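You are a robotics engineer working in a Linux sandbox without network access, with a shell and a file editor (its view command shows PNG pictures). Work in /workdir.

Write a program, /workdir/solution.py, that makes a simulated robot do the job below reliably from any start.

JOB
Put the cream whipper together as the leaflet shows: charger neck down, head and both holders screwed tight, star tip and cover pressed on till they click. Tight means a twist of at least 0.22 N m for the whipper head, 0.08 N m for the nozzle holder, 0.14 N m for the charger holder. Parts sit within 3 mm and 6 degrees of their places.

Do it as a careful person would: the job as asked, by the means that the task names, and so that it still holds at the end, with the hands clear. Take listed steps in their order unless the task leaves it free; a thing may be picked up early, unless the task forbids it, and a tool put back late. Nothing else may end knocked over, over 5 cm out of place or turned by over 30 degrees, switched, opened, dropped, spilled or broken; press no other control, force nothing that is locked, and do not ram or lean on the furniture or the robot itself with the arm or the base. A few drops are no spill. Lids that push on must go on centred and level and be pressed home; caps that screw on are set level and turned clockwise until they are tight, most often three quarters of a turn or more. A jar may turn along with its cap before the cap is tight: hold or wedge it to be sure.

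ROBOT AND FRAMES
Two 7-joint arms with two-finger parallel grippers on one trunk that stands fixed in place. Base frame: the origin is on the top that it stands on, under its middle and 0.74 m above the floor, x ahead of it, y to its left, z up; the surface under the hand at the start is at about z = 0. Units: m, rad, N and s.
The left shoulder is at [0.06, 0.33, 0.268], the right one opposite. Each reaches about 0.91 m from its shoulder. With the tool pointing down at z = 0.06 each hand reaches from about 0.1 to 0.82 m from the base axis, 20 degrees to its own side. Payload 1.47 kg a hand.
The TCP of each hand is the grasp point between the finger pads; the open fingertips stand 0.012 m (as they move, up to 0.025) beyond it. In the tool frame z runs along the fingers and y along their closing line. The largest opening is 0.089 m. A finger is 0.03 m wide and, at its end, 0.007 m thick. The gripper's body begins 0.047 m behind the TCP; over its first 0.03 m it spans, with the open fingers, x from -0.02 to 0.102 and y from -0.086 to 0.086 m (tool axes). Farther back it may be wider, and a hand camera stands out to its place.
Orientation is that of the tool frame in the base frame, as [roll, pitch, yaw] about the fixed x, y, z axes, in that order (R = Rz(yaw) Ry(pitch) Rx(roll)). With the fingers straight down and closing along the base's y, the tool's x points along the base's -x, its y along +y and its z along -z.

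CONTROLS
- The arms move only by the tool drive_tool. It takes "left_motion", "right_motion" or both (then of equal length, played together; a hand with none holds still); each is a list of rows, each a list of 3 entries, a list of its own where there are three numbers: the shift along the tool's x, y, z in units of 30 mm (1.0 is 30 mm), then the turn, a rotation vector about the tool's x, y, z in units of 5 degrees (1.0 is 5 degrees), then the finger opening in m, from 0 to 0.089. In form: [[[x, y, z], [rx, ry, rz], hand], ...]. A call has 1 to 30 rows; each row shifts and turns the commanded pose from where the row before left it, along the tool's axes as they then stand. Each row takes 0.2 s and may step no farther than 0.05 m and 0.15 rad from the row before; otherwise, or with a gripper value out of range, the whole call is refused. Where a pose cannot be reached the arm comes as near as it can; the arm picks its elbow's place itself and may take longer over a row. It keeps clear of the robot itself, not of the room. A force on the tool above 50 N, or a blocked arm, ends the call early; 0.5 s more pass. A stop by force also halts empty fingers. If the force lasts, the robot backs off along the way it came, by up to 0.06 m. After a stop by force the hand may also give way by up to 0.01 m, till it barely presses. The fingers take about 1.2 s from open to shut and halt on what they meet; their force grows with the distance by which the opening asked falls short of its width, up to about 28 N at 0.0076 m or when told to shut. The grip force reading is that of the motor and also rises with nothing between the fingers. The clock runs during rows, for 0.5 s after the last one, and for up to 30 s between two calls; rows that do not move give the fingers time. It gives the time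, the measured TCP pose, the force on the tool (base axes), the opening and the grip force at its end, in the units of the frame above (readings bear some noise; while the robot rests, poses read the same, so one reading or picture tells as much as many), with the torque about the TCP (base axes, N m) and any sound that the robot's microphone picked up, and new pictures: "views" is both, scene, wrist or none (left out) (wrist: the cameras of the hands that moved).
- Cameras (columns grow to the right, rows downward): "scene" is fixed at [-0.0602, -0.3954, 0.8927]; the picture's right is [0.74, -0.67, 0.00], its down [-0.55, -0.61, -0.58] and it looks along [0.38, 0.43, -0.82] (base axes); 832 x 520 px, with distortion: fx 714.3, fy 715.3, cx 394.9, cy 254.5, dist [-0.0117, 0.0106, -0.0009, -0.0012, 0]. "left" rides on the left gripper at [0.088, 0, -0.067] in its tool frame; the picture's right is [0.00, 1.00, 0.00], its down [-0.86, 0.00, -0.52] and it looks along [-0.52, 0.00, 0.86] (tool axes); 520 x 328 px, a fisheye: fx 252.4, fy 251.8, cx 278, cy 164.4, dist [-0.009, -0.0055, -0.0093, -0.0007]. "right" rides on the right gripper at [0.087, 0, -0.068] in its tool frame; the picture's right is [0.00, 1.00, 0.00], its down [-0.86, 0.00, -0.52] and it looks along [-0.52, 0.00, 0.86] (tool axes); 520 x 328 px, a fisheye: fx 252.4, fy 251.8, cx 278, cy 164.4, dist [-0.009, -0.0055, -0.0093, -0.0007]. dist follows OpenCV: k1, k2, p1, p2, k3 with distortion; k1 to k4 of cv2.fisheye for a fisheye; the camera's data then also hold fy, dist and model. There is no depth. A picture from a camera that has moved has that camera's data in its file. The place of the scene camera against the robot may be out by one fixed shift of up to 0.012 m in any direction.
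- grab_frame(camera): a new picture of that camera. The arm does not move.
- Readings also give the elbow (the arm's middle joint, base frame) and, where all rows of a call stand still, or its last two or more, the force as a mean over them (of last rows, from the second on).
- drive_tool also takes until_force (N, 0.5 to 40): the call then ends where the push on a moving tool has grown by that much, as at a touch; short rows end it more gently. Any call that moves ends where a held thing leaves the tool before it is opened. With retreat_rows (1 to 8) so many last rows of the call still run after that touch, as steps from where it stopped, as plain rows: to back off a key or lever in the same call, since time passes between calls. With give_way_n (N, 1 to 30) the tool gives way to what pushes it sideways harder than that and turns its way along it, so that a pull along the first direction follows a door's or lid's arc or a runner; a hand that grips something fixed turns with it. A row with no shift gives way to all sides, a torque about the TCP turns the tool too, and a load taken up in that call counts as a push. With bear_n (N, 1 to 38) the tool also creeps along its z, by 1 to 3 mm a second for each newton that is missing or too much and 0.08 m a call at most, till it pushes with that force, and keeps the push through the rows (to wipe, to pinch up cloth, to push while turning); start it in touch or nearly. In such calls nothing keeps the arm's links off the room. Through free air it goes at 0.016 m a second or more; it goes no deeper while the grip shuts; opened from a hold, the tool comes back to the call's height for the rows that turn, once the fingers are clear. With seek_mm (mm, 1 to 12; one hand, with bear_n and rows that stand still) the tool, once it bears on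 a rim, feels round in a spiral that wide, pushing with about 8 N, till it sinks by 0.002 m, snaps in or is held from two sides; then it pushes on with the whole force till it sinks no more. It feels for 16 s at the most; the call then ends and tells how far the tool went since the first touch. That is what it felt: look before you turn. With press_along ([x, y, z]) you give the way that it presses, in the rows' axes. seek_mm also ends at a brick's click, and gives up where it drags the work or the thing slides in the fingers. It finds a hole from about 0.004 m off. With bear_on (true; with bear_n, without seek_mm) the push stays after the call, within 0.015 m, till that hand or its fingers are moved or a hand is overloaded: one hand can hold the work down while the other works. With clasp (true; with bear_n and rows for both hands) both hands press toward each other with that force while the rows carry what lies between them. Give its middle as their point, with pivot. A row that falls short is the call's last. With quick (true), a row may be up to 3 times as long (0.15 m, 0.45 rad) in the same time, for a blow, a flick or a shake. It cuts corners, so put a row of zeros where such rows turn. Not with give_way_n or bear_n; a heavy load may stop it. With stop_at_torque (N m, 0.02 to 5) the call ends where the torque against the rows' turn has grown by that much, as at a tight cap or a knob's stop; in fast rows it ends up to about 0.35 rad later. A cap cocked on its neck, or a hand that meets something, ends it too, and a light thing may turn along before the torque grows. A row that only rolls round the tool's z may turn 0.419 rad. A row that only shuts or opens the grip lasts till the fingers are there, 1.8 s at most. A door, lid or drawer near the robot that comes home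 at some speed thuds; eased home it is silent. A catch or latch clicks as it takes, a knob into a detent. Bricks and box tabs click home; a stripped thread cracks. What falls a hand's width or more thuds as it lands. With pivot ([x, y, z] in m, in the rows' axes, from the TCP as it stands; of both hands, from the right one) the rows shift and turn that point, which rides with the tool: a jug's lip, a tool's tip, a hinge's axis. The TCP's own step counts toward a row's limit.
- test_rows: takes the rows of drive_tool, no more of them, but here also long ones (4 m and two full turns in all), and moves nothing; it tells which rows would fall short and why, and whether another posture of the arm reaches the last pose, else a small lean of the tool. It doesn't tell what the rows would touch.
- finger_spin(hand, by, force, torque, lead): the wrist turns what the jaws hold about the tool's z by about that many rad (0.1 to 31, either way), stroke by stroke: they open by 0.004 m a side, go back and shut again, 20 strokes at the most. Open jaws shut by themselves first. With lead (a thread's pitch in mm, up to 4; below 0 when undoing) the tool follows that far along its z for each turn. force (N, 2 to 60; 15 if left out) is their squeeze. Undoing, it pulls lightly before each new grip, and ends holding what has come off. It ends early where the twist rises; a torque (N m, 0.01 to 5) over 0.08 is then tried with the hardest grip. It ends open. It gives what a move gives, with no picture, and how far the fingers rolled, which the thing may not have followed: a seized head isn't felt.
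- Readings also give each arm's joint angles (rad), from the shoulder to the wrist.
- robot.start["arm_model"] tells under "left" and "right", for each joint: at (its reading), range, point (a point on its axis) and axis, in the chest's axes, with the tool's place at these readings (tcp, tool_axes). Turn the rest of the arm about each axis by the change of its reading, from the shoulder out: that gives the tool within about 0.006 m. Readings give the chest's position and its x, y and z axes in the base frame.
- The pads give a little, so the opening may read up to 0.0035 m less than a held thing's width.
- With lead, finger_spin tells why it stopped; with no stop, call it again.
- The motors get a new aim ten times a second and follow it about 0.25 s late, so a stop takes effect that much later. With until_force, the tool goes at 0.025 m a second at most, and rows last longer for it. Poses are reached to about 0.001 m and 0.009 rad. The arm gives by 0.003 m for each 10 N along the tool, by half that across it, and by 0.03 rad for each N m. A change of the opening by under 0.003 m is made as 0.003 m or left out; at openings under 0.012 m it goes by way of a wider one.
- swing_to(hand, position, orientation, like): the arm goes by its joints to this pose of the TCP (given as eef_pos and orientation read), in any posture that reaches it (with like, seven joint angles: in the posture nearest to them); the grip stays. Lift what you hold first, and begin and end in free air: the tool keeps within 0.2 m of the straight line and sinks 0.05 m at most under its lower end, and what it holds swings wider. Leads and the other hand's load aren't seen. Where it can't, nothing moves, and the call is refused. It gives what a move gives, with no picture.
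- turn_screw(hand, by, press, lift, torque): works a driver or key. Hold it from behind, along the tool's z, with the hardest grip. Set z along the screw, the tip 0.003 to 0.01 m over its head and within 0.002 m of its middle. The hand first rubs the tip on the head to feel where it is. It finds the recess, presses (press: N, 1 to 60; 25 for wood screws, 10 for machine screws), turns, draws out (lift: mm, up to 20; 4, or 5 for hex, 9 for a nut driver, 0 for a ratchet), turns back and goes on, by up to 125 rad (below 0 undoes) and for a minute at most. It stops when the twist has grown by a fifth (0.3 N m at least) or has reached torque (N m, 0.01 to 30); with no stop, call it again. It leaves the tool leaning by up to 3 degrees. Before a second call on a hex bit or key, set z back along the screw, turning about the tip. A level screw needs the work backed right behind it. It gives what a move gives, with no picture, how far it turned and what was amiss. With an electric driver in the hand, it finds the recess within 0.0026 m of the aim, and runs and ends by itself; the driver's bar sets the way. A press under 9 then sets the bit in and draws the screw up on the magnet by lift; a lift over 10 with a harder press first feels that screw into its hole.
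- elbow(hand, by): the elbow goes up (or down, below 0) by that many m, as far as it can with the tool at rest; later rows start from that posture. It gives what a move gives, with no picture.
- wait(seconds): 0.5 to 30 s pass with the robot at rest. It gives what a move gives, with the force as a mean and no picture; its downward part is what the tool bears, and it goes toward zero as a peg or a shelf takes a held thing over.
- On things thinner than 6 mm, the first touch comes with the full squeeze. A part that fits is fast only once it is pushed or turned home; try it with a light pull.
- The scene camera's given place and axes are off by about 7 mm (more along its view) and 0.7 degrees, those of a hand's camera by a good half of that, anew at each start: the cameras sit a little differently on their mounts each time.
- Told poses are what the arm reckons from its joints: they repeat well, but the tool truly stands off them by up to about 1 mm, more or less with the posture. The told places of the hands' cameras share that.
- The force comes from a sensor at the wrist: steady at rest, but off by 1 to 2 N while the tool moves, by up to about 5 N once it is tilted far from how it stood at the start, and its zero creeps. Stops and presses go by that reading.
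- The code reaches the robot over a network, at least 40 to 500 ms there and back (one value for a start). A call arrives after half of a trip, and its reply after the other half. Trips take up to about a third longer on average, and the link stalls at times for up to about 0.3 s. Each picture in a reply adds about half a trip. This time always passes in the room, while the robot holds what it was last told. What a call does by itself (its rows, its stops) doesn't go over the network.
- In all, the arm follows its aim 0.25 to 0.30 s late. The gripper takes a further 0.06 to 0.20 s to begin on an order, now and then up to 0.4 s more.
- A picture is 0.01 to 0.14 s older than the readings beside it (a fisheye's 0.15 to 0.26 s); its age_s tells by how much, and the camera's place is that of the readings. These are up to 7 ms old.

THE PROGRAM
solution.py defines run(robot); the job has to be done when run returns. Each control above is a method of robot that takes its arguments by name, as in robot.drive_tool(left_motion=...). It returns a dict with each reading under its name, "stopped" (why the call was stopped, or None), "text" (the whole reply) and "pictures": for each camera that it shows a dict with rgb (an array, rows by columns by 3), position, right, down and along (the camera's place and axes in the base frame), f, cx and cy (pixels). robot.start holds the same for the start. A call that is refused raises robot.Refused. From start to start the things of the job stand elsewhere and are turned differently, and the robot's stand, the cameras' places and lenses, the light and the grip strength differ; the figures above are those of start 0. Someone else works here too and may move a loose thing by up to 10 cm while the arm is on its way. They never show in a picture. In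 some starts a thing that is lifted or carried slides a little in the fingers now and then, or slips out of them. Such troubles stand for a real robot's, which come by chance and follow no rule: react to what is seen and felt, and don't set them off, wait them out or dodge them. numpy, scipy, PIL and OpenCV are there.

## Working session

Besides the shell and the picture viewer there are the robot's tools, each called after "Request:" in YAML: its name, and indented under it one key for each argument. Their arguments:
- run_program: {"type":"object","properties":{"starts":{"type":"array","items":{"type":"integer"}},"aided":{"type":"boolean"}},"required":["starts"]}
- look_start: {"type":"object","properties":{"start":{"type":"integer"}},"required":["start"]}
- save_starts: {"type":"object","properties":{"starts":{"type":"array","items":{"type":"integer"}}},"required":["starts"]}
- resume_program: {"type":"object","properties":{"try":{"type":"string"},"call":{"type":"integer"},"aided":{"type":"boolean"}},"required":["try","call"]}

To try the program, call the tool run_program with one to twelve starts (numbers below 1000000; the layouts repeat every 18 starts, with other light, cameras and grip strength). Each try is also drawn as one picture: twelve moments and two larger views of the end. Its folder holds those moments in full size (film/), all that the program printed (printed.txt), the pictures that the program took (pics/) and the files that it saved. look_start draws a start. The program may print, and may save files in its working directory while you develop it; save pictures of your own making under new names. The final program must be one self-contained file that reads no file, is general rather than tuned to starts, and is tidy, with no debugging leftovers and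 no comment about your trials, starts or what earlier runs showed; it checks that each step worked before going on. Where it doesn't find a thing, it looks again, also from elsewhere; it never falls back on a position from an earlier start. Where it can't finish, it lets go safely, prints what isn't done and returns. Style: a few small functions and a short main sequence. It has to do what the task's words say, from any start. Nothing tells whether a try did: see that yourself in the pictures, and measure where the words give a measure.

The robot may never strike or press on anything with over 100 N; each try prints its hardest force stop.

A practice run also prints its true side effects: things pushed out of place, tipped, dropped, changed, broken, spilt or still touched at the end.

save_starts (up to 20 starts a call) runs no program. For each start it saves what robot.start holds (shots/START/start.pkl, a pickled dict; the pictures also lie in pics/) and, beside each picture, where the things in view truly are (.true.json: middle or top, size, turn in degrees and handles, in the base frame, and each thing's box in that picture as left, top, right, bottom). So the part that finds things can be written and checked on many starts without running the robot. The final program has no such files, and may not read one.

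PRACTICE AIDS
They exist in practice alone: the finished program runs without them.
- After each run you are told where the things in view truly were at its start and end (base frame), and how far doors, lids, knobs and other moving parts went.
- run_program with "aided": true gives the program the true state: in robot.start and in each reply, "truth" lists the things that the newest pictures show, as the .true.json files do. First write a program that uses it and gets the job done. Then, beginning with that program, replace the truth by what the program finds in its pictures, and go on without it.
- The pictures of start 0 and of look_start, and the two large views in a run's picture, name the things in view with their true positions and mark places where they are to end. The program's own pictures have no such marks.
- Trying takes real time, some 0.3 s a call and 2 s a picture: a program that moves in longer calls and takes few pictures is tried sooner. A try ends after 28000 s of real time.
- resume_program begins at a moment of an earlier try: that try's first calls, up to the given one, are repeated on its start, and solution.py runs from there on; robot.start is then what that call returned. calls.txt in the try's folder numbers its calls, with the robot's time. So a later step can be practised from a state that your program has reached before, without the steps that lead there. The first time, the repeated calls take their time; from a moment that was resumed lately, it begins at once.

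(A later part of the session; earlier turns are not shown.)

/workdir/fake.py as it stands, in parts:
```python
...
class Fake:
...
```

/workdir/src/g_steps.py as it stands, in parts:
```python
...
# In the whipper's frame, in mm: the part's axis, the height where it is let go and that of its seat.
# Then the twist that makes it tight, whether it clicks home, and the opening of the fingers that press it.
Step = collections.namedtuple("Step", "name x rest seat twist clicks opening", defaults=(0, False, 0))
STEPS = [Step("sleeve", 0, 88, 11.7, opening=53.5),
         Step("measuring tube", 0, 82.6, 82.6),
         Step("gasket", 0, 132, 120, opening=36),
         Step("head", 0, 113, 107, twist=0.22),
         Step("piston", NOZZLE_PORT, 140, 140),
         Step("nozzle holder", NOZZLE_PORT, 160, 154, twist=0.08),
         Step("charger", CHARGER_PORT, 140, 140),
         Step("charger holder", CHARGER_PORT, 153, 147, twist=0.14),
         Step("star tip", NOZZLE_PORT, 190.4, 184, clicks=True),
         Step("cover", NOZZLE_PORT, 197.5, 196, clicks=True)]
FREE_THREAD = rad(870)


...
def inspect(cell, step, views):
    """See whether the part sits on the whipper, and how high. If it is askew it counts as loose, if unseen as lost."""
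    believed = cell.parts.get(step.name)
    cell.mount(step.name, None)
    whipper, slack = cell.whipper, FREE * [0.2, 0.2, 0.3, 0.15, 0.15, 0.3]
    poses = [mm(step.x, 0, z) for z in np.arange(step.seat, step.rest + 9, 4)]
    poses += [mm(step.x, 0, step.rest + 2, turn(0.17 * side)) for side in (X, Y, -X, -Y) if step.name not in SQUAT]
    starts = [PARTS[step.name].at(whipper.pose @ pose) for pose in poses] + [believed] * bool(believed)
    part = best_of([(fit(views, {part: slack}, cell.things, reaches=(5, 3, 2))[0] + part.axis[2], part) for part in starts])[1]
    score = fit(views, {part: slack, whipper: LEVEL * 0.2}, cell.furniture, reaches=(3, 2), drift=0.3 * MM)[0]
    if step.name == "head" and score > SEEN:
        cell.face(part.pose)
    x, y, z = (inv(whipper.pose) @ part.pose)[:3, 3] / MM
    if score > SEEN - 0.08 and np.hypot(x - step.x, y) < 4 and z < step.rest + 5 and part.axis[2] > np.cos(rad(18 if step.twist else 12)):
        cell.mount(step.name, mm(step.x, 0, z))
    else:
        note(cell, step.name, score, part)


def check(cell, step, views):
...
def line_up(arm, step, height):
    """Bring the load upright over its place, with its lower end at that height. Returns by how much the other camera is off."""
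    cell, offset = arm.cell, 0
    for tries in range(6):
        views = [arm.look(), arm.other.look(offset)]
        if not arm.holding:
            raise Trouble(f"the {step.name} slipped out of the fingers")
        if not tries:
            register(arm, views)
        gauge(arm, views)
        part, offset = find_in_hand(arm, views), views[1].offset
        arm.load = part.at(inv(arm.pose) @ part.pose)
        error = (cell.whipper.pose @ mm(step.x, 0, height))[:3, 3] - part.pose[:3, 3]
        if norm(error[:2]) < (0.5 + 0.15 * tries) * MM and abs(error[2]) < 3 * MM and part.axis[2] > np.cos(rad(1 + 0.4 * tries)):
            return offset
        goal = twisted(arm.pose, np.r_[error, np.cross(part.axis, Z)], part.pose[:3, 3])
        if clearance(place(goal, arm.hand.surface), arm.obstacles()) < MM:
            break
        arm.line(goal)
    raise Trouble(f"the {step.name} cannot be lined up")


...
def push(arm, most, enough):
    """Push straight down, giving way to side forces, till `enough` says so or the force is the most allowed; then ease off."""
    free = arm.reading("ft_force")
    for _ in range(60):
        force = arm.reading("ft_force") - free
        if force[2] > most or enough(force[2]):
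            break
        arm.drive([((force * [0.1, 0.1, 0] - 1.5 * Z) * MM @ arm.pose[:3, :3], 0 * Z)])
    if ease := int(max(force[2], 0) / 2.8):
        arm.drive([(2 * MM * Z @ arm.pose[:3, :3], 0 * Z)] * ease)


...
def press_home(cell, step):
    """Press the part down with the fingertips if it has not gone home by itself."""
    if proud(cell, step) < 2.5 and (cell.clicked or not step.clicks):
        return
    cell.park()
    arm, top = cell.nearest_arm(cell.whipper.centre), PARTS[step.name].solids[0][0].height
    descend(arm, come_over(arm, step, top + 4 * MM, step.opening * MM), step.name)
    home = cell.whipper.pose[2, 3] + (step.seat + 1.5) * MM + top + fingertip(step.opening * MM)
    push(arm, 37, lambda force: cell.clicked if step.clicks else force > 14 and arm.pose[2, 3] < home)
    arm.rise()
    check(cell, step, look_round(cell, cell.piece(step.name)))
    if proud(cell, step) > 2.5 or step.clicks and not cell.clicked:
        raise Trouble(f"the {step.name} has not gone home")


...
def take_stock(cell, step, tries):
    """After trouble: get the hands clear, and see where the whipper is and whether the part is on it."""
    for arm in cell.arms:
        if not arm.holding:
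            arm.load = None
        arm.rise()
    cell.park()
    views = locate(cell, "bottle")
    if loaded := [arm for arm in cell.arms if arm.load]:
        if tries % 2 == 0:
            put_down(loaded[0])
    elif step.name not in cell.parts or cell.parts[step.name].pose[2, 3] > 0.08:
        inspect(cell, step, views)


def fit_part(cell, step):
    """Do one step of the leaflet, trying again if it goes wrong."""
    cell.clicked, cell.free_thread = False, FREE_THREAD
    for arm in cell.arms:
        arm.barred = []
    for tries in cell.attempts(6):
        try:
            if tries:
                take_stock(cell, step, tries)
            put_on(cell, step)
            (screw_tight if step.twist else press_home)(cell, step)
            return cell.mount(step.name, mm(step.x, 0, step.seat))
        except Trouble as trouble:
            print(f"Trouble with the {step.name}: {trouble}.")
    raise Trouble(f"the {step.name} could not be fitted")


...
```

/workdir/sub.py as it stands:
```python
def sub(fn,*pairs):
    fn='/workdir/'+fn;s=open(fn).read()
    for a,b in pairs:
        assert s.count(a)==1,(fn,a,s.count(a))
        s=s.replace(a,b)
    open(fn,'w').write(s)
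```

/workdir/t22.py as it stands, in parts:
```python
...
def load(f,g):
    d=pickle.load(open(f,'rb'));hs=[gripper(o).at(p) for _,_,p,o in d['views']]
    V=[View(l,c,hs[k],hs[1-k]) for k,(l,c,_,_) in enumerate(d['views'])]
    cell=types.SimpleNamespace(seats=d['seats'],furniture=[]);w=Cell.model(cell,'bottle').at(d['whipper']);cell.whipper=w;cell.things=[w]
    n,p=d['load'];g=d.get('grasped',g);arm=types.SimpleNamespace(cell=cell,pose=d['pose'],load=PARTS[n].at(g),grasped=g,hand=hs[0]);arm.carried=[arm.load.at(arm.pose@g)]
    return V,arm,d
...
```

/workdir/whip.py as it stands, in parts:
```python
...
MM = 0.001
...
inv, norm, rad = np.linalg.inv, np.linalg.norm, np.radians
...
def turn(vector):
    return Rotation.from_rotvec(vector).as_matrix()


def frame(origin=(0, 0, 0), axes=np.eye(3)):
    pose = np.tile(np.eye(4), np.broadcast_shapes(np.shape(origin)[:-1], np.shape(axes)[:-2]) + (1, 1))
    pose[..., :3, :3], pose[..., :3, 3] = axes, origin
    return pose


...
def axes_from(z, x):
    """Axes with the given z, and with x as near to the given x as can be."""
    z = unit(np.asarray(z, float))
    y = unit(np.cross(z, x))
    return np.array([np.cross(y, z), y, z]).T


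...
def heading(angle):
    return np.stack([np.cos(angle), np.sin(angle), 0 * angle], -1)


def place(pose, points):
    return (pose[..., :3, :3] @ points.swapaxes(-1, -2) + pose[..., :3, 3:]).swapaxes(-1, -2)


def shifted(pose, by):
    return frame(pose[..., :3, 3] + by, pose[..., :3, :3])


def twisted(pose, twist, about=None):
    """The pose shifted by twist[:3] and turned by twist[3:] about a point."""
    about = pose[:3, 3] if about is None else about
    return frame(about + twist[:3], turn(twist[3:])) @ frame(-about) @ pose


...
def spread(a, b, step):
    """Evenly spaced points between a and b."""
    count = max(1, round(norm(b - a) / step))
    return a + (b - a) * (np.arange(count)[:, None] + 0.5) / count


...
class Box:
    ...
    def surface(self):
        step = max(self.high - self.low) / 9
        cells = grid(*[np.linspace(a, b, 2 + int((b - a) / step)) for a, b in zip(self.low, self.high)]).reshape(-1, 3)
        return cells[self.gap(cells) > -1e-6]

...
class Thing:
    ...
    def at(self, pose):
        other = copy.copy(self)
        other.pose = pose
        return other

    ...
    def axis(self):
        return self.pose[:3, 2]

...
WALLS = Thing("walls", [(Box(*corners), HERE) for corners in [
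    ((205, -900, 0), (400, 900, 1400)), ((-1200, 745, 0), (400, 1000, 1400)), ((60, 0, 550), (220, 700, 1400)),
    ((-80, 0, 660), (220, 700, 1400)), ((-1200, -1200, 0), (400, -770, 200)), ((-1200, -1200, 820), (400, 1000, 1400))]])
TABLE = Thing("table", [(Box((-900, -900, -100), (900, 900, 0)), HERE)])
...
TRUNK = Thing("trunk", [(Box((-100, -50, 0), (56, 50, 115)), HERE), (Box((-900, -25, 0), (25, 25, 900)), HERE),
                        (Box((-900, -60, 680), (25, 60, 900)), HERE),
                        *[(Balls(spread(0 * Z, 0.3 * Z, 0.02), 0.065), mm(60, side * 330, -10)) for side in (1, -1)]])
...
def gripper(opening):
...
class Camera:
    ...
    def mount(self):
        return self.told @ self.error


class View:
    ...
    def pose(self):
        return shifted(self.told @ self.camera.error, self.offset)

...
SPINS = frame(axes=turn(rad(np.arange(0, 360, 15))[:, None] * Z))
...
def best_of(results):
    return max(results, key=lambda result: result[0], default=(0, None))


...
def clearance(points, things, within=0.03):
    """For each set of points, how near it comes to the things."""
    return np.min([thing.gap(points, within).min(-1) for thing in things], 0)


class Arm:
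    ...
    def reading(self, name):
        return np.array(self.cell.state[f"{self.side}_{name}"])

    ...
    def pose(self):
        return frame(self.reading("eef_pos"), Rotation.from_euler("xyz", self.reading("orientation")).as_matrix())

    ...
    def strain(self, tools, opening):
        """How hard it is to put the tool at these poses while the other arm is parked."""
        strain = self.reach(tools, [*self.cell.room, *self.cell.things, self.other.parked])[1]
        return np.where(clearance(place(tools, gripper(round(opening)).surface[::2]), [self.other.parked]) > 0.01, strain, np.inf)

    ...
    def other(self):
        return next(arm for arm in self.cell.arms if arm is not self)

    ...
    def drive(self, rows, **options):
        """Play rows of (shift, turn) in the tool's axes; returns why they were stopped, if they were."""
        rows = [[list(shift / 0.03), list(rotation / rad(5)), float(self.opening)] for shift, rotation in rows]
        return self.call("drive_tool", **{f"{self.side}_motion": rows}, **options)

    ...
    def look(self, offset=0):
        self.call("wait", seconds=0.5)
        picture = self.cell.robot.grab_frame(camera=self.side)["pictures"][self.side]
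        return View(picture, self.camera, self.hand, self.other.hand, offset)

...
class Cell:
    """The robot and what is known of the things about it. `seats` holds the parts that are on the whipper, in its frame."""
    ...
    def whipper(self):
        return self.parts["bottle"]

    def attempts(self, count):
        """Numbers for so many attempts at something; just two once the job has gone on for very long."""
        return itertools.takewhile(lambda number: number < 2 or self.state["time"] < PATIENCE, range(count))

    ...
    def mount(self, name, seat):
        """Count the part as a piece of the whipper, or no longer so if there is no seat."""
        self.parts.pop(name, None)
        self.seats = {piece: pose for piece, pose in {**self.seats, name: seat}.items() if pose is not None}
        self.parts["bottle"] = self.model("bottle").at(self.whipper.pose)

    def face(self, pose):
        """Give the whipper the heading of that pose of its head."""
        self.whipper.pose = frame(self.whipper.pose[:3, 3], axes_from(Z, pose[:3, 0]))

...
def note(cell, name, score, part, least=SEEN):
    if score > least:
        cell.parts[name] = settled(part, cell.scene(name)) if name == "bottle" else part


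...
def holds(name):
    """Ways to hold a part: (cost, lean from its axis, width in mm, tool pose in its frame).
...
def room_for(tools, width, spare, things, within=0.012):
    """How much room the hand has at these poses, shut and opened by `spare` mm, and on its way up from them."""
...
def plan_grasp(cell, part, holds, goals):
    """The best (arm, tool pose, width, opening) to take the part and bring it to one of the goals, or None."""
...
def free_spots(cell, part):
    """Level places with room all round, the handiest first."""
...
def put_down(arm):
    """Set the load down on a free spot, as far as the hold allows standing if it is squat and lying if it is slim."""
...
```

```bash
cd /workdir && cat src/cc_search.py
```

```text
# ---------------------------------------------------------------- finding things

SPINS = frame(axes=turn(rad(np.arange(0, 360, 15))[:, None] * Z))
CELL = 4 * MM
FLOOR = grid(np.arange(0.02, 0.62, CELL), np.arange(-0.52, 0.58, CELL), [0])[:, :, 0]
LAYERS = np.arange(2.5, 60, 5) * MM

# Mean and leeway of redness, blueness and lightness, against the wood of the boards.
RED, BLUE = ((0.9, 0.03, -1), (0.3, 0.12, 1)), ((-0.4, 0.6, -0.6), (0.18, 0.2, 1))
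BRASS, PINK = ((0.1, -0.65, -0.6), (0.1, 0.22, 1)), ((0.38, 0.22, -0.4), (0.13, 0.14, 1))
BLACK, WHITE = ((-0.06, 0.17, -1.1), (0.07, 0.1, 0.3)), ((-0.07, 0.17, 0), (0.05, 0.07, 0.4))
STEEL = ((-0.07, 0.17, -0.4), (0.05, 0.07, 1))
COLOURS = {"sleeve": RED, "gasket": BLUE, "charger": PINK, "star tip": RED, "charger holder": BLACK, "bottle": STEEL,
           "piston": BRASS, "head": BRASS, "measuring tube": WHITE, "cover": WHITE, "nozzle holder": STEEL, "whipper": RED}
# Polished walls mirror the wood, so the bottle is sought by its mouth and the head by its ports.
MARKS = {"bottle": Thing("mouth", [rod((0, 0, 108), (0, 0, 118), 21)]), "head": Thing("ports", HEAD.solids[1:3]),
         "whipper": Thing("sleeve", [rod((0, 0, 12), (0, 0, 57), 29.5)]),
         "cover": Thing("bulk", [rod((0, 0, 0), (0, 0, 29), 10.2)]), "nozzle holder": Thing("bulk", [rod((0, 0, 0), (0, 0, 32), 11.2)])}


def find_pale(paleness, inner, outer):
    """Where on the floor's map a pale rectangle stands out best against a larger one around it; both are (x, y) corners in mm."""
    cells, best = grid(*[np.arange(-60, 61) * CELL] * 2, [0])[:, :, 0], (-np.inf, HERE)
    for axes in turn(rad(np.arange(-21, 22, 1.5))[:, None] * Z):
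        inside, around = [Box((*low, -1), (*high, 1)).gap(cells @ axes) < 0 for low, high in (inner, outer)]
        around &= ~inside
        inside &= ndimage.binary_dilation(around, iterations=4)
        score = cv2.filter2D(paleness, -1, inside / inside.sum() - around / around.sum())
        best = max(best, (score.max(), frame(FLOOR.reshape(-1, 3)[score.argmax()], axes)), key=lambda pair: pair[0])
    return best[1]


def find_furniture(views):
    """The two boards and the leaflet. Their edges also set the cameras right, and the boards' wood gives their tint."""
    floor = FLOOR + 7 * MM * Z
    maps = np.array([np.where(view.shows(floor), view.sample(view.hues, view.pixel(floor)) @ [-1, 1, 0], np.nan) for view in views])
    cameras = {view.camera: [other.camera is view.camera for other in views] for view in views}
    for own in cameras.values():
        maps[own] -= np.nanpercentile(maps[own], 25)
    paleness = np.ma.median(np.ma.masked_invalid(maps), 0).filled(0)
    leaflet = LEAFLET.at(find_pale(np.minimum(paleness, 0.5) * (paleness > 0.36), ((0, -210), (16, 210)), ((-16, -226), (16, 226))))
    paleness, poses = np.minimum(paleness, 0.28) * (place(inv(leaflet.pose), FLOOR)[..., 0] < 0), []
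    for _ in range(2):
        poses.append(find_pale(paleness, ((-135, -100), (135, 100)), ((-151, -116), (151, 116))))
        paleness = paleness * (RIGHT_BOARD.at(poses[-1]).gap(FLOOR) > 0.01)
    right, left = sorted(poses, key=lambda pose: pose[1, 3])
    loose = {LEFT_BOARD.at(left): LEVEL, RIGHT_BOARD.at(right): LEVEL, leaflet: FREE}
    if min(fit(views, loose, reaches=(14, 8, 4, 3, 2), mounts=1)) < 0.3:
        raise Trouble("the boards and the leaflet were not made out")
    wood = np.vstack([place(board.pose, grid(np.arange(-120, 121, 8), np.arange(-88, 89, 8), [9]).reshape(-1, 3) * MM)
                      for board in list(loose)[:2]])
    for camera, own in cameras.items():
        camera.tint = np.median(np.vstack([view.sample(view.hues, view.pixel(wood[view.shows(wood)]))
                                           for view in itertools.compress(views, own)]), 0)
    return list(loose)


class Scene:
    """What a search can count on: the boards, the leaflet, and the other things whose places are known."""

    def __init__(self, furniture, others):
        self.boards, self.leaflet, self.others = furniture[:2], furniture[2], list(others)
        ahead, aside, _ = place(inv(self.leaflet.pose), FLOOR).transpose(2, 0, 1)
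        self.bare = np.float32(((ahead < 0) | (np.abs(aside) > 0.215) & (ahead < 0.19)) & (TRUNK.gap(FLOOR) > 0.01))

    def ground(self, points):
        """The height of the table, board or peg under the points."""
        over = [np.any([board.gap(points * [1, 1, 0] + up * Z, MM) < 0 for board in self.boards], 0) for up in (5 * MM, 15 * MM)]
        return 9 * MM * over[0] + 10 * MM * over[1]


def settled(part, scene):
    """The part as it would stand or lie at rest, with its middle where it is."""
    if part.pose[2, 3] > 0.08:
        return part
    level = np.sign(part.axis[2]) * Z if abs(part.axis[2]) > 0.7 else unit(part.axis * [1, 1, 0])
    part = part.at(twisted(part.pose, np.r_[0, 0, 0, np.cross(part.axis, level)], part.centre))
    slopes = grid(*[np.tan(rad(np.arange(-24, 24.1, 1.5)))] * 2, [0]).reshape(-1, 3)
    for _ in range(2):
        points, middle = place(part.pose, part.surface[::len(part.surface) // 500 + 1]), place(part.pose, part.middle[None] * Z)[0]
        lifts = (scene.ground(points) - points[:, 2] - slopes @ (points - middle).T).max(1)
        best = (lifts + 0.5 * MM * norm(slopes, axis=1)).argmin()
        part = part.at(twisted(part.pose, np.r_[lifts[best] * Z, np.cross(slopes[best], Z)], middle))
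    return part


def lies(part):
    """The ways a part can rest on the table with its middle over the origin: standing, on its head, or lying."""
    yaws = rad(np.arange(0, 360, 15))
    ways = [(0, yaw) for yaw in yaws[:1 if len(part.solids) == 1 else None]]
    if part.name not in ("bottle", "whipper"):
        ways += [(np.pi / 2, yaw) for yaw in yaws] + [(np.pi, 0)] * (part.name not in ("sleeve", "gasket"))
    things = [part.at(frame(axes=turn(yaw * Z) @ turn(tilt * Y))) for tilt, yaw in ways]
    return [thing.at(shifted(thing.pose, -np.r_[thing.centre[:2], place(thing.pose, thing.surface)[:, 2].min()])) for thing in things]


def votes(views, colour, heights, scene):
    """For each height over the floor's map, the share of the pictures that show the colour there, with bare wood behind."""
    cells = FLOOR[:, :, None] + heights[..., None] * Z
    total, count = np.zeros((2, *heights.shape), np.float32)
    for view in views:
        near = view.shows(cells.mean(2), 0) & (norm(FLOOR - view.eye, axis=2) < 0.55)
        pixels, rays = view.pixel(cells[near]), cells[near] - view.eye
        behind = view.eye - rays * view.eye[2] / np.minimum(rays[..., 2:], -MM)
        counts = (view.sample((view.clear > 2) * view.uncovered([scene.leaflet, *scene.others]), pixels)
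                  * view.sample(scene.bare, (behind - FLOOR[0, 0])[..., 1::-1] / CELL))
        total[near] += counts * view.sample(view.likeness(colour), pixels)
        count[near] += counts
    return total / (count + 2)


def guesses(views, part, scene):
    """For each of the places that show most of the part's colour, the likeliest poses there."""
    mark, layers = MARKS.get(part.name, part), LAYERS + 0.08 * (part.name == "bottle")
    share = votes(views, COLOURS[part.name], np.minimum(scene.ground(FLOOR), 9 * MM)[..., None] + layers, scene) ** 1.5
    cells, scores, ways = grid(*[np.arange(-16, 17) * CELL] * 2, layers), [], lies(part)
    for way in ways:
        gaps = mark.at(way.pose).gap(cells)
        inside, around = gaps < 1.5 * MM, (5 * MM < gaps) & (gaps < 12 * MM)
        kernel = np.float32(inside / inside.sum() - around / around.sum())
        scores.append(sum(cv2.filter2D(share[..., k], -1, kernel[..., k]) for k in range(len(layers)) if kernel[..., k].any()))
    scores = np.array(scores) * scene.bare
    least, rising = 0.3 * scores.max(), np.array([way.axis[2] for way in ways])
    lying, standing = np.abs(rising) < 0.5, rising > 0.5
    while scores.max() > least:
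        near = norm(FLOOR - FLOOR.reshape(-1, 3)[scores.max(0).argmax()], axis=2) < 0.6 * mark.size
        best, spots = scores[:, near].max(1), FLOOR[near][scores[:, near].argmax(1)]
        ranks = np.argsort(-best)
        yield [part.at(shifted(ways[k].pose, spots[k])) for k in dict.fromkeys([*ranks[:2], *ranks[lying[ranks]][:4], *ranks[standing[ranks]][:1]])]
        scores[:, ndimage.binary_dilation(near, iterations=4)] = 0


def nearest_views(views, thing, count=6):
    views = [view for view in views if view.shows(thing.centre, 8)]
    return sorted(views, key=lambda view: norm(view.eye - thing.centre))[:count]


def mouth_darkness(views, part):
    """How much darker the part's lower end shows than its upper one; an end that is not seen counts as a shaded wall."""
    points, shades = place(part.pose, part.surface), []
    wall = np.percentile([view.sample(view.hues, view.pixel(points))[:, 2] for view in views], 85) - 0.35
    for end, out in zip(place(part.pose, np.outer([0, part.solids[0][0].height], Z)), (-part.axis, part.axis)):
        seen = [view.sample(view.hues, view.pixel(end))[2] for view in views if unit(view.eye - end) @ out > 0.3 and view.shows(end)]
        shades.append(np.median(seen) if seen else wall)
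    return shades[1] - shades[0]


def refined(views, part, scene):
    """How well the part matches the pictures once it is fitted to their edges, at rest if that goes with them, and the part so."""
    part = settled(part, scene)
    views, things = nearest_views(views, part), scene.boards + scene.others
    if not views:
        return 0, part
    free = fit(views, {part: FREE * [1, 1, 0.3, 0.4, 0.4, 1]}, things, reaches=(5, 3))[0] - 0.06, part
    part = settled(part, scene)
    resting = fit(views, {part: FREE * [0.3, 0.3, 0.05, 0.1, 0.1, 0.5]}, things, reaches=(2,))[0], part
    score, part = best_of([free, resting])
    if part.name in ("cover", "charger holder"):
        score += 0.15 * np.clip(mouth_darkness(views, part), -0.4, 0.4)
    return score + 0.05 * (part.name == "piston") * part.axis[2], part


def best_of(results):
    return max(results, key=lambda result: result[0], default=(0, None))


def turned_round(part):
    """Poses that are easily taken for the part's: end for end, or with the head's ports elsewhere."""
    if part.name == "whipper":
        return [part.at(part.pose @ spin) for spin in SPINS[1:]]
    middle, half = part.middle[2] * Z, turn(np.pi * (Y if len(part.solids) == 1 else Z))
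    shifts = {"bottle": [], "sleeve": [], "gasket": [], "nozzle holder": [-8], "charger": [0, -8]}.get(part.name, [0])
    return [part.at(part.pose @ frame(middle + along * MM * Z, half) @ frame(-middle)) for along in shifts]


def best_fit(views, poses, scene):
    """The best match, and the part in that pose, starting from the poses, from beside them and from the best one turned round."""
    best = best_of([refined(views, part, scene) for part in poses])
    for part in (poses[0], best[1]):
        if best[0] < 0.55:
            best = best_of([best, *[refined(views, part.at(shifted(part.pose, 6 * MM * side)), scene) for side in (X, Y, -X, -Y)]])
    return best_of([best, *[refined(views, part, scene) for part in turned_round(best[1])]])


def search(views, part, scene):
    """The best match of the part anywhere in the pictures, and the part in that pose."""
    best = 0, None
    for poses in itertools.islice(guesses(views, part, scene), 4):
        if best[0] < 0.48:
            best = best_of([best, best_fit(views, poses, scene)])
    return best
```

```bash
cd /workdir && grep -E '#11(29|34|39|44|49) find' runs/047_start14/log.txt | sed 's/\[ */[/g; s/  */ /g' | cut -c1-200; grep -E '^  #11(2[5-9]|3[0-9]|4[0-9]) .*drive' runs/047_start14/calls_full.txt | cut -c1-100; cat > t35.py <<'E'
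import pickle,sys,numpy as np
from fake import *
import whip as W
from whip import *
np.set_printoptions(precision=3,suppress=True,linewidth=200)
for st in (6,9):
    old,n,tr=pickle.load(open(f'runs/047_start{st}/ck_gasket.pkl','rb'))
    cell=Cell(Fake(st));cell.furniture,cell.parts,cell.seats=old.furniture,old.parts,old.seats
    front=cell.furniture[2].pose;cell.room=[TABLE,TRUNK,WALLS.at(frame(front[:3,3]*[1,1,0],axes_from(Z,front[:3,0])))]
    gasket=cell.parts['gasket']
    arm,tool,width,opening=plan_grasp(cell, gasket, holds("gasket"), shifted(gasket.pose, 0.05 * Z) @ SPINS)
    print(st,gasket.centre,arm.side,tool[:3,3],tool[:3,0])
    lifted, others = shifted(tool, 0.024 * Z), [thing for thing in (*cell.room, *cell.things) if thing is not gasket]
    points = place(lifted, gripper(round(opening)).surface[::2]);R=[]
    for spot in free_spots(cell, gasket):
        way = (spot - gasket.centre) * [1, 1, 0]
        end = shifted(lifted, way + (spot[2] + MM - points[:, 2].min()) * Z)
        if norm(way)>0.06: R.append((*spot,clearance(points + spread(0 * Z, way, 0.01)[:, None], others).min(),room_for(end[None], width, 16, others[1:])[0],arm.strain(end[None],opening)[0]))
        if len(R)>25: break
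    print(np.array(R)[::3])
E
python t35.py
```

```text
 #1129 find_in_hand cover 0.44 d[0.1 0.2 0.2] err[-0. 2.1 -0.6] tilt0/0 | whipper 0.52 d[-0. 0. 0.] err[-0.8 0.4 0. ] tilt0/0 rel[-19.2 2.4 226.9] tilt0.3
 #1134 find_in_hand cover 0.46 d[0.1 0. 0.1] err[0.4 1.1 -1.8] tilt0/0 | whipper 0.51 d[-0. 0. 0.] err[2.2 1.1 0. ] tilt0/0 rel[-14.9 -1.7 225.7] tilt0.0
 #1139 find_in_hand cover 0.41 d[0.2 0.2 0.2] err[-0.5 2.7 -0.1] tilt0/0 | whipper 0.52 d[-0.1 -0.2 0. ] err[-0.8 0.8 0. ] tilt0/0 rel[-20.4 1.7 228.4] tilt0.0
 #1144 find_in_hand cover 0.42 d[0.2 0. -0. ] err[0.6 0.1 -1.7] tilt0/0 | whipper 0.52 d[0.2 0. 0. ] err[1.6 0.9 0. ] tilt0/0 rel[-15.2 -1. 225.8] tilt0.0
 #1149 find_in_hand cover 0.38 d[0.1 0.2 0.2] err[-0. 2.4 -0.1] tilt0/0 | whipper 0.53 d[-0. -0.1 0. ] err[-0.8 0.5 0. ] tilt0/0 rel[-19.2 1.4 228.4] tilt0.0
  #1125 1903s w4196 line_up drive r  p[337.3 -81.3 242.8] F[-0.5 -1.6  2.4] Mz0.160 o20.0 g28 j7 2.6
  #1130 1909s w4206 line_up drive r  p[335.2 -83.1 242.8] F[ 0.  -1.5  2. ] Mz0.080 o20.0 g28 j7 2.6
  #1135 1914s w4217 line_up drive r  p[336.4 -80.2 244.1] F[-0.4 -1.7  2.3] Mz0.140 o20.0 g28 j7 2.6
  #1140 1919s w4227 line_up drive r  p[335.1 -83.1 242.9] F[-0.3 -1.6  2.1] Mz0.130 o20.0 g28 j7 2.6
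  #1145 1924s w4237 line_up drive r  p[336.  -81.2 243.7] F[-0.6 -1.8  2.1] Mz0.180 o20.0 g28 j7 2.6
6 [0.415 0.333 0.023] left [0.415 0.333 0.035] [ 0.89  -0.455 -0.038]
[[ 0.335  0.345  0.009  0.018 -0.001  1.17 ]
 [ 0.29   0.315  0.009  0.014 -0.001    inf]
 [ 0.275  0.315  0.009  0.014 -0.001    inf]
 [ 0.305  0.315  0.009  0.014 -0.001  1.445]
 [ 0.275  0.27   0.009  0.014 -0.001    inf]
 [ 0.275  0.255  0.009  0.014 -0.001    inf]
 [ 0.335  0.315  0.009  0.014 -0.001  1.118]
 [ 0.275  0.24   0.009  0.013 -0.001    inf]
 [ 0.32   0.3    0.009  0.014 -0.001  1.24 ]]
9 [0.319 0.33  0.022] right [0.32  0.329 0.036] [-0.438  0.896  0.071]
[[ 0.245  0.33   0.009  0.015 -0.001  1.251]
 [ 0.23   0.33   0.009  0.015 -0.001  1.239]
 [ 0.23   0.285  0.009  0.015 -0.001  1.083]
 [ 0.215  0.27   0.009  0.015 -0.001  1.035]
 [ 0.26   0.285  0.009  0.015 -0.001  1.099]
 [ 0.215  0.315  0.009  0.015 -0.001  1.175]
 [ 0.215  0.24   0.009  0.016 -0.001  0.956]
 [ 0.44   0.42   0.     0.014  0.012    inf]
 [ 0.2    0.255  0.009  0.015 -0.001  0.992]]
```

```bash
cd /workdir && python - <<'E'
from sub import sub
sub('src/g_steps.py',
('''    poses = [mm(step.x, 0, z) for z in np.arange(step.seat, step.rest + 9, 4)]
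    poses += [mm(step.x, 0, step.rest + 2, turn(0.17 * side)) for side in (X, Y, -X, -Y) if step.name not in SQUAT]
    starts = [PARTS[step.name].at(whipper.pose @ pose) for pose in poses] + [believed] * bool(believed)
    part = best_of([(fit(views, {part: slack}, cell.things, reaches=(5, 3, 2))[0] + part.axis[2], part) for part in starts])[1]
    score = fit(views, {part: slack, whipper: LEVEL * 0.2}, cell.furniture, reaches=(3, 2), drift=0.3 * MM)[0]
    if step.name == "head" and score > SEEN:
        cell.face(part.pose)
    x, y, z = (inv(whipper.pose) @ part.pose)[:3, 3] / MM
    if score > SEEN - 0.08 and np.hypot(x - step.x, y) < 4 and z < step.rest + 5 and part.axis[2] > np.cos(rad(18 if step.twist else 12)):
        cell.mount(step.name, mm(step.x, 0, z))
    else:
        note(cell, step.name, score, part)
''','''    poses = [mm(step.x, 0, z) for z in np.arange(step.seat, step.rest + 9, 4)]
    poses += [mm(step.x, 0, step.rest + lift, turn(tilt * side)) for side in heading(rad(np.arange(0, 360, 45)))
              for lift, tilt in ASKEW.get(step.name, [(2, 0.17)])]
    starts = [PARTS[step.name].at(whipper.pose @ pose) for pose in poses] + [believed] * bool(believed)
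    part = best_of([(fit(views, {part: slack}, cell.things, reaches=(5, 3, 2))[0] + 0.6 * part.axis[2], part) for part in starts])[1]
    score = fit(views, {part: slack, whipper: LEVEL * 0.2}, cell.furniture, reaches=(3, 2), drift=0.3 * MM)[0]
    if step.name == "head" and score > SEEN:
        cell.face(part.pose)
    (x, y, z), tilt = (inv(whipper.pose) @ part.pose)[:3, 3] / MM, norm(part.axis[:2])
    if score > SEEN + 0.02 and np.hypot(x - step.x, y) < 4 and z < step.rest + 5 and tilt < step.tilt:
        cell.mount(step.name, mm(step.x, 0, z + (step.name == "gasket") * 19 * tilt))
    else:
        note(cell, step.name, score, part)
'''),
('''# Then the twist that makes it tight, whether it clicks home, and the opening of the fingers that press it.
Step = collections.namedtuple("Step", "name x rest seat twist clicks opening", defaults=(0, False, 0))
''','''# Then the twist that makes it tight, whether it clicks home, the opening of the fingers that press it,
# and the tilt that the pressing or screwing sets right.
Step = collections.namedtuple("Step", "name x rest seat twist clicks opening tilt", defaults=(0, False, 0, 0.21))
'''),
('''Step("gasket", 0, 132, 120, opening=36)''','''Step("gasket", 0, 132, 120, opening=36, tilt=0.42)'''),
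('''twist=0.22)''','''twist=0.22, tilt=0.31)'''),('''twist=0.08)''','''twist=0.08, tilt=0.31)'''),('''twist=0.14)''','''twist=0.14, tilt=0.31)'''),
('''FREE_THREAD = rad(870)
''','''# How parts may come to rest askew: above the height where they are let go, in mm, and their tilt.
ASKEW = {"sleeve": [], "measuring tube": [], "head": [], "gasket": [(-6, 0.28)], "star tip": [(2, 0.17), (2, 0.4), (1, 0.6)]}
FREE_THREAD = rad(870)
'''),
('''        goal = twisted(arm.pose, np.r_[error, np.cross(part.axis, Z)], part.pose[:3, 3])
''','''        goal = twisted(arm.pose, np.r_[error, np.cross(part.axis, Z)] * (1 if tries < 2 else 0.6), part.pose[:3, 3])
'''),
('''    for tries in range(6):
        views = [arm.look(), arm.other.look(offset)]''','''    for tries in range(7):
        views = [arm.look(), arm.other.look(offset)]'''),
('''    free = arm.reading("ft_force")
    for _ in range(60):
        force = arm.reading("ft_force") - free
        if force[2] > most or enough(force[2]):
            break
        arm.drive([((force * [0.1, 0.1, 0] - 1.5 * Z) * MM @ arm.pose[:3, :3], 0 * Z)])
    if ease := int(max(force[2], 0) / 2.8):
        arm.drive([(2 * MM * Z @ arm.pose[:3, :3], 0 * Z)] * ease)
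''','''    def nudge(down):
        arm.drive([((force * [0.1, 0.1, 0] - down * Z) * MM @ arm.pose[:3, :3], 0 * Z)])
        return arm.reading("ft_force") - free

    free, force = arm.reading("ft_force"), 0 * Z
    for _ in range(60):
        if force[2] < most and not enough(force[2]):
            force = nudge(1.5)
    for _ in range(8):
        if force[2] > 2:
            force = nudge(-0.2 * force[2] - 0.2)
'''),
('''force > 14 and arm.pose[2, 3] < home''','''force > 10 and arm.pose[2, 3] < home'''),
('''    for tries in cell.attempts(6):
        try:
            if tries:''','''    for tries in cell.attempts(8):
        try:
            if tries:'''),
('''        if tries % 2 == 0:
            put_down(loaded[0])
''','''        if cell.tried_hold:
            put_down(loaded[0])
        cell.tried_hold = not cell.tried_hold
'''))
E
git diff --stat 2>/dev/null; grep -n 'tried_hold' src/*.py
```

```text
src/g_steps.py:355:        if cell.tried_hold:
src/g_steps.py:357:        cell.tried_hold = not cell.tried_hold
```

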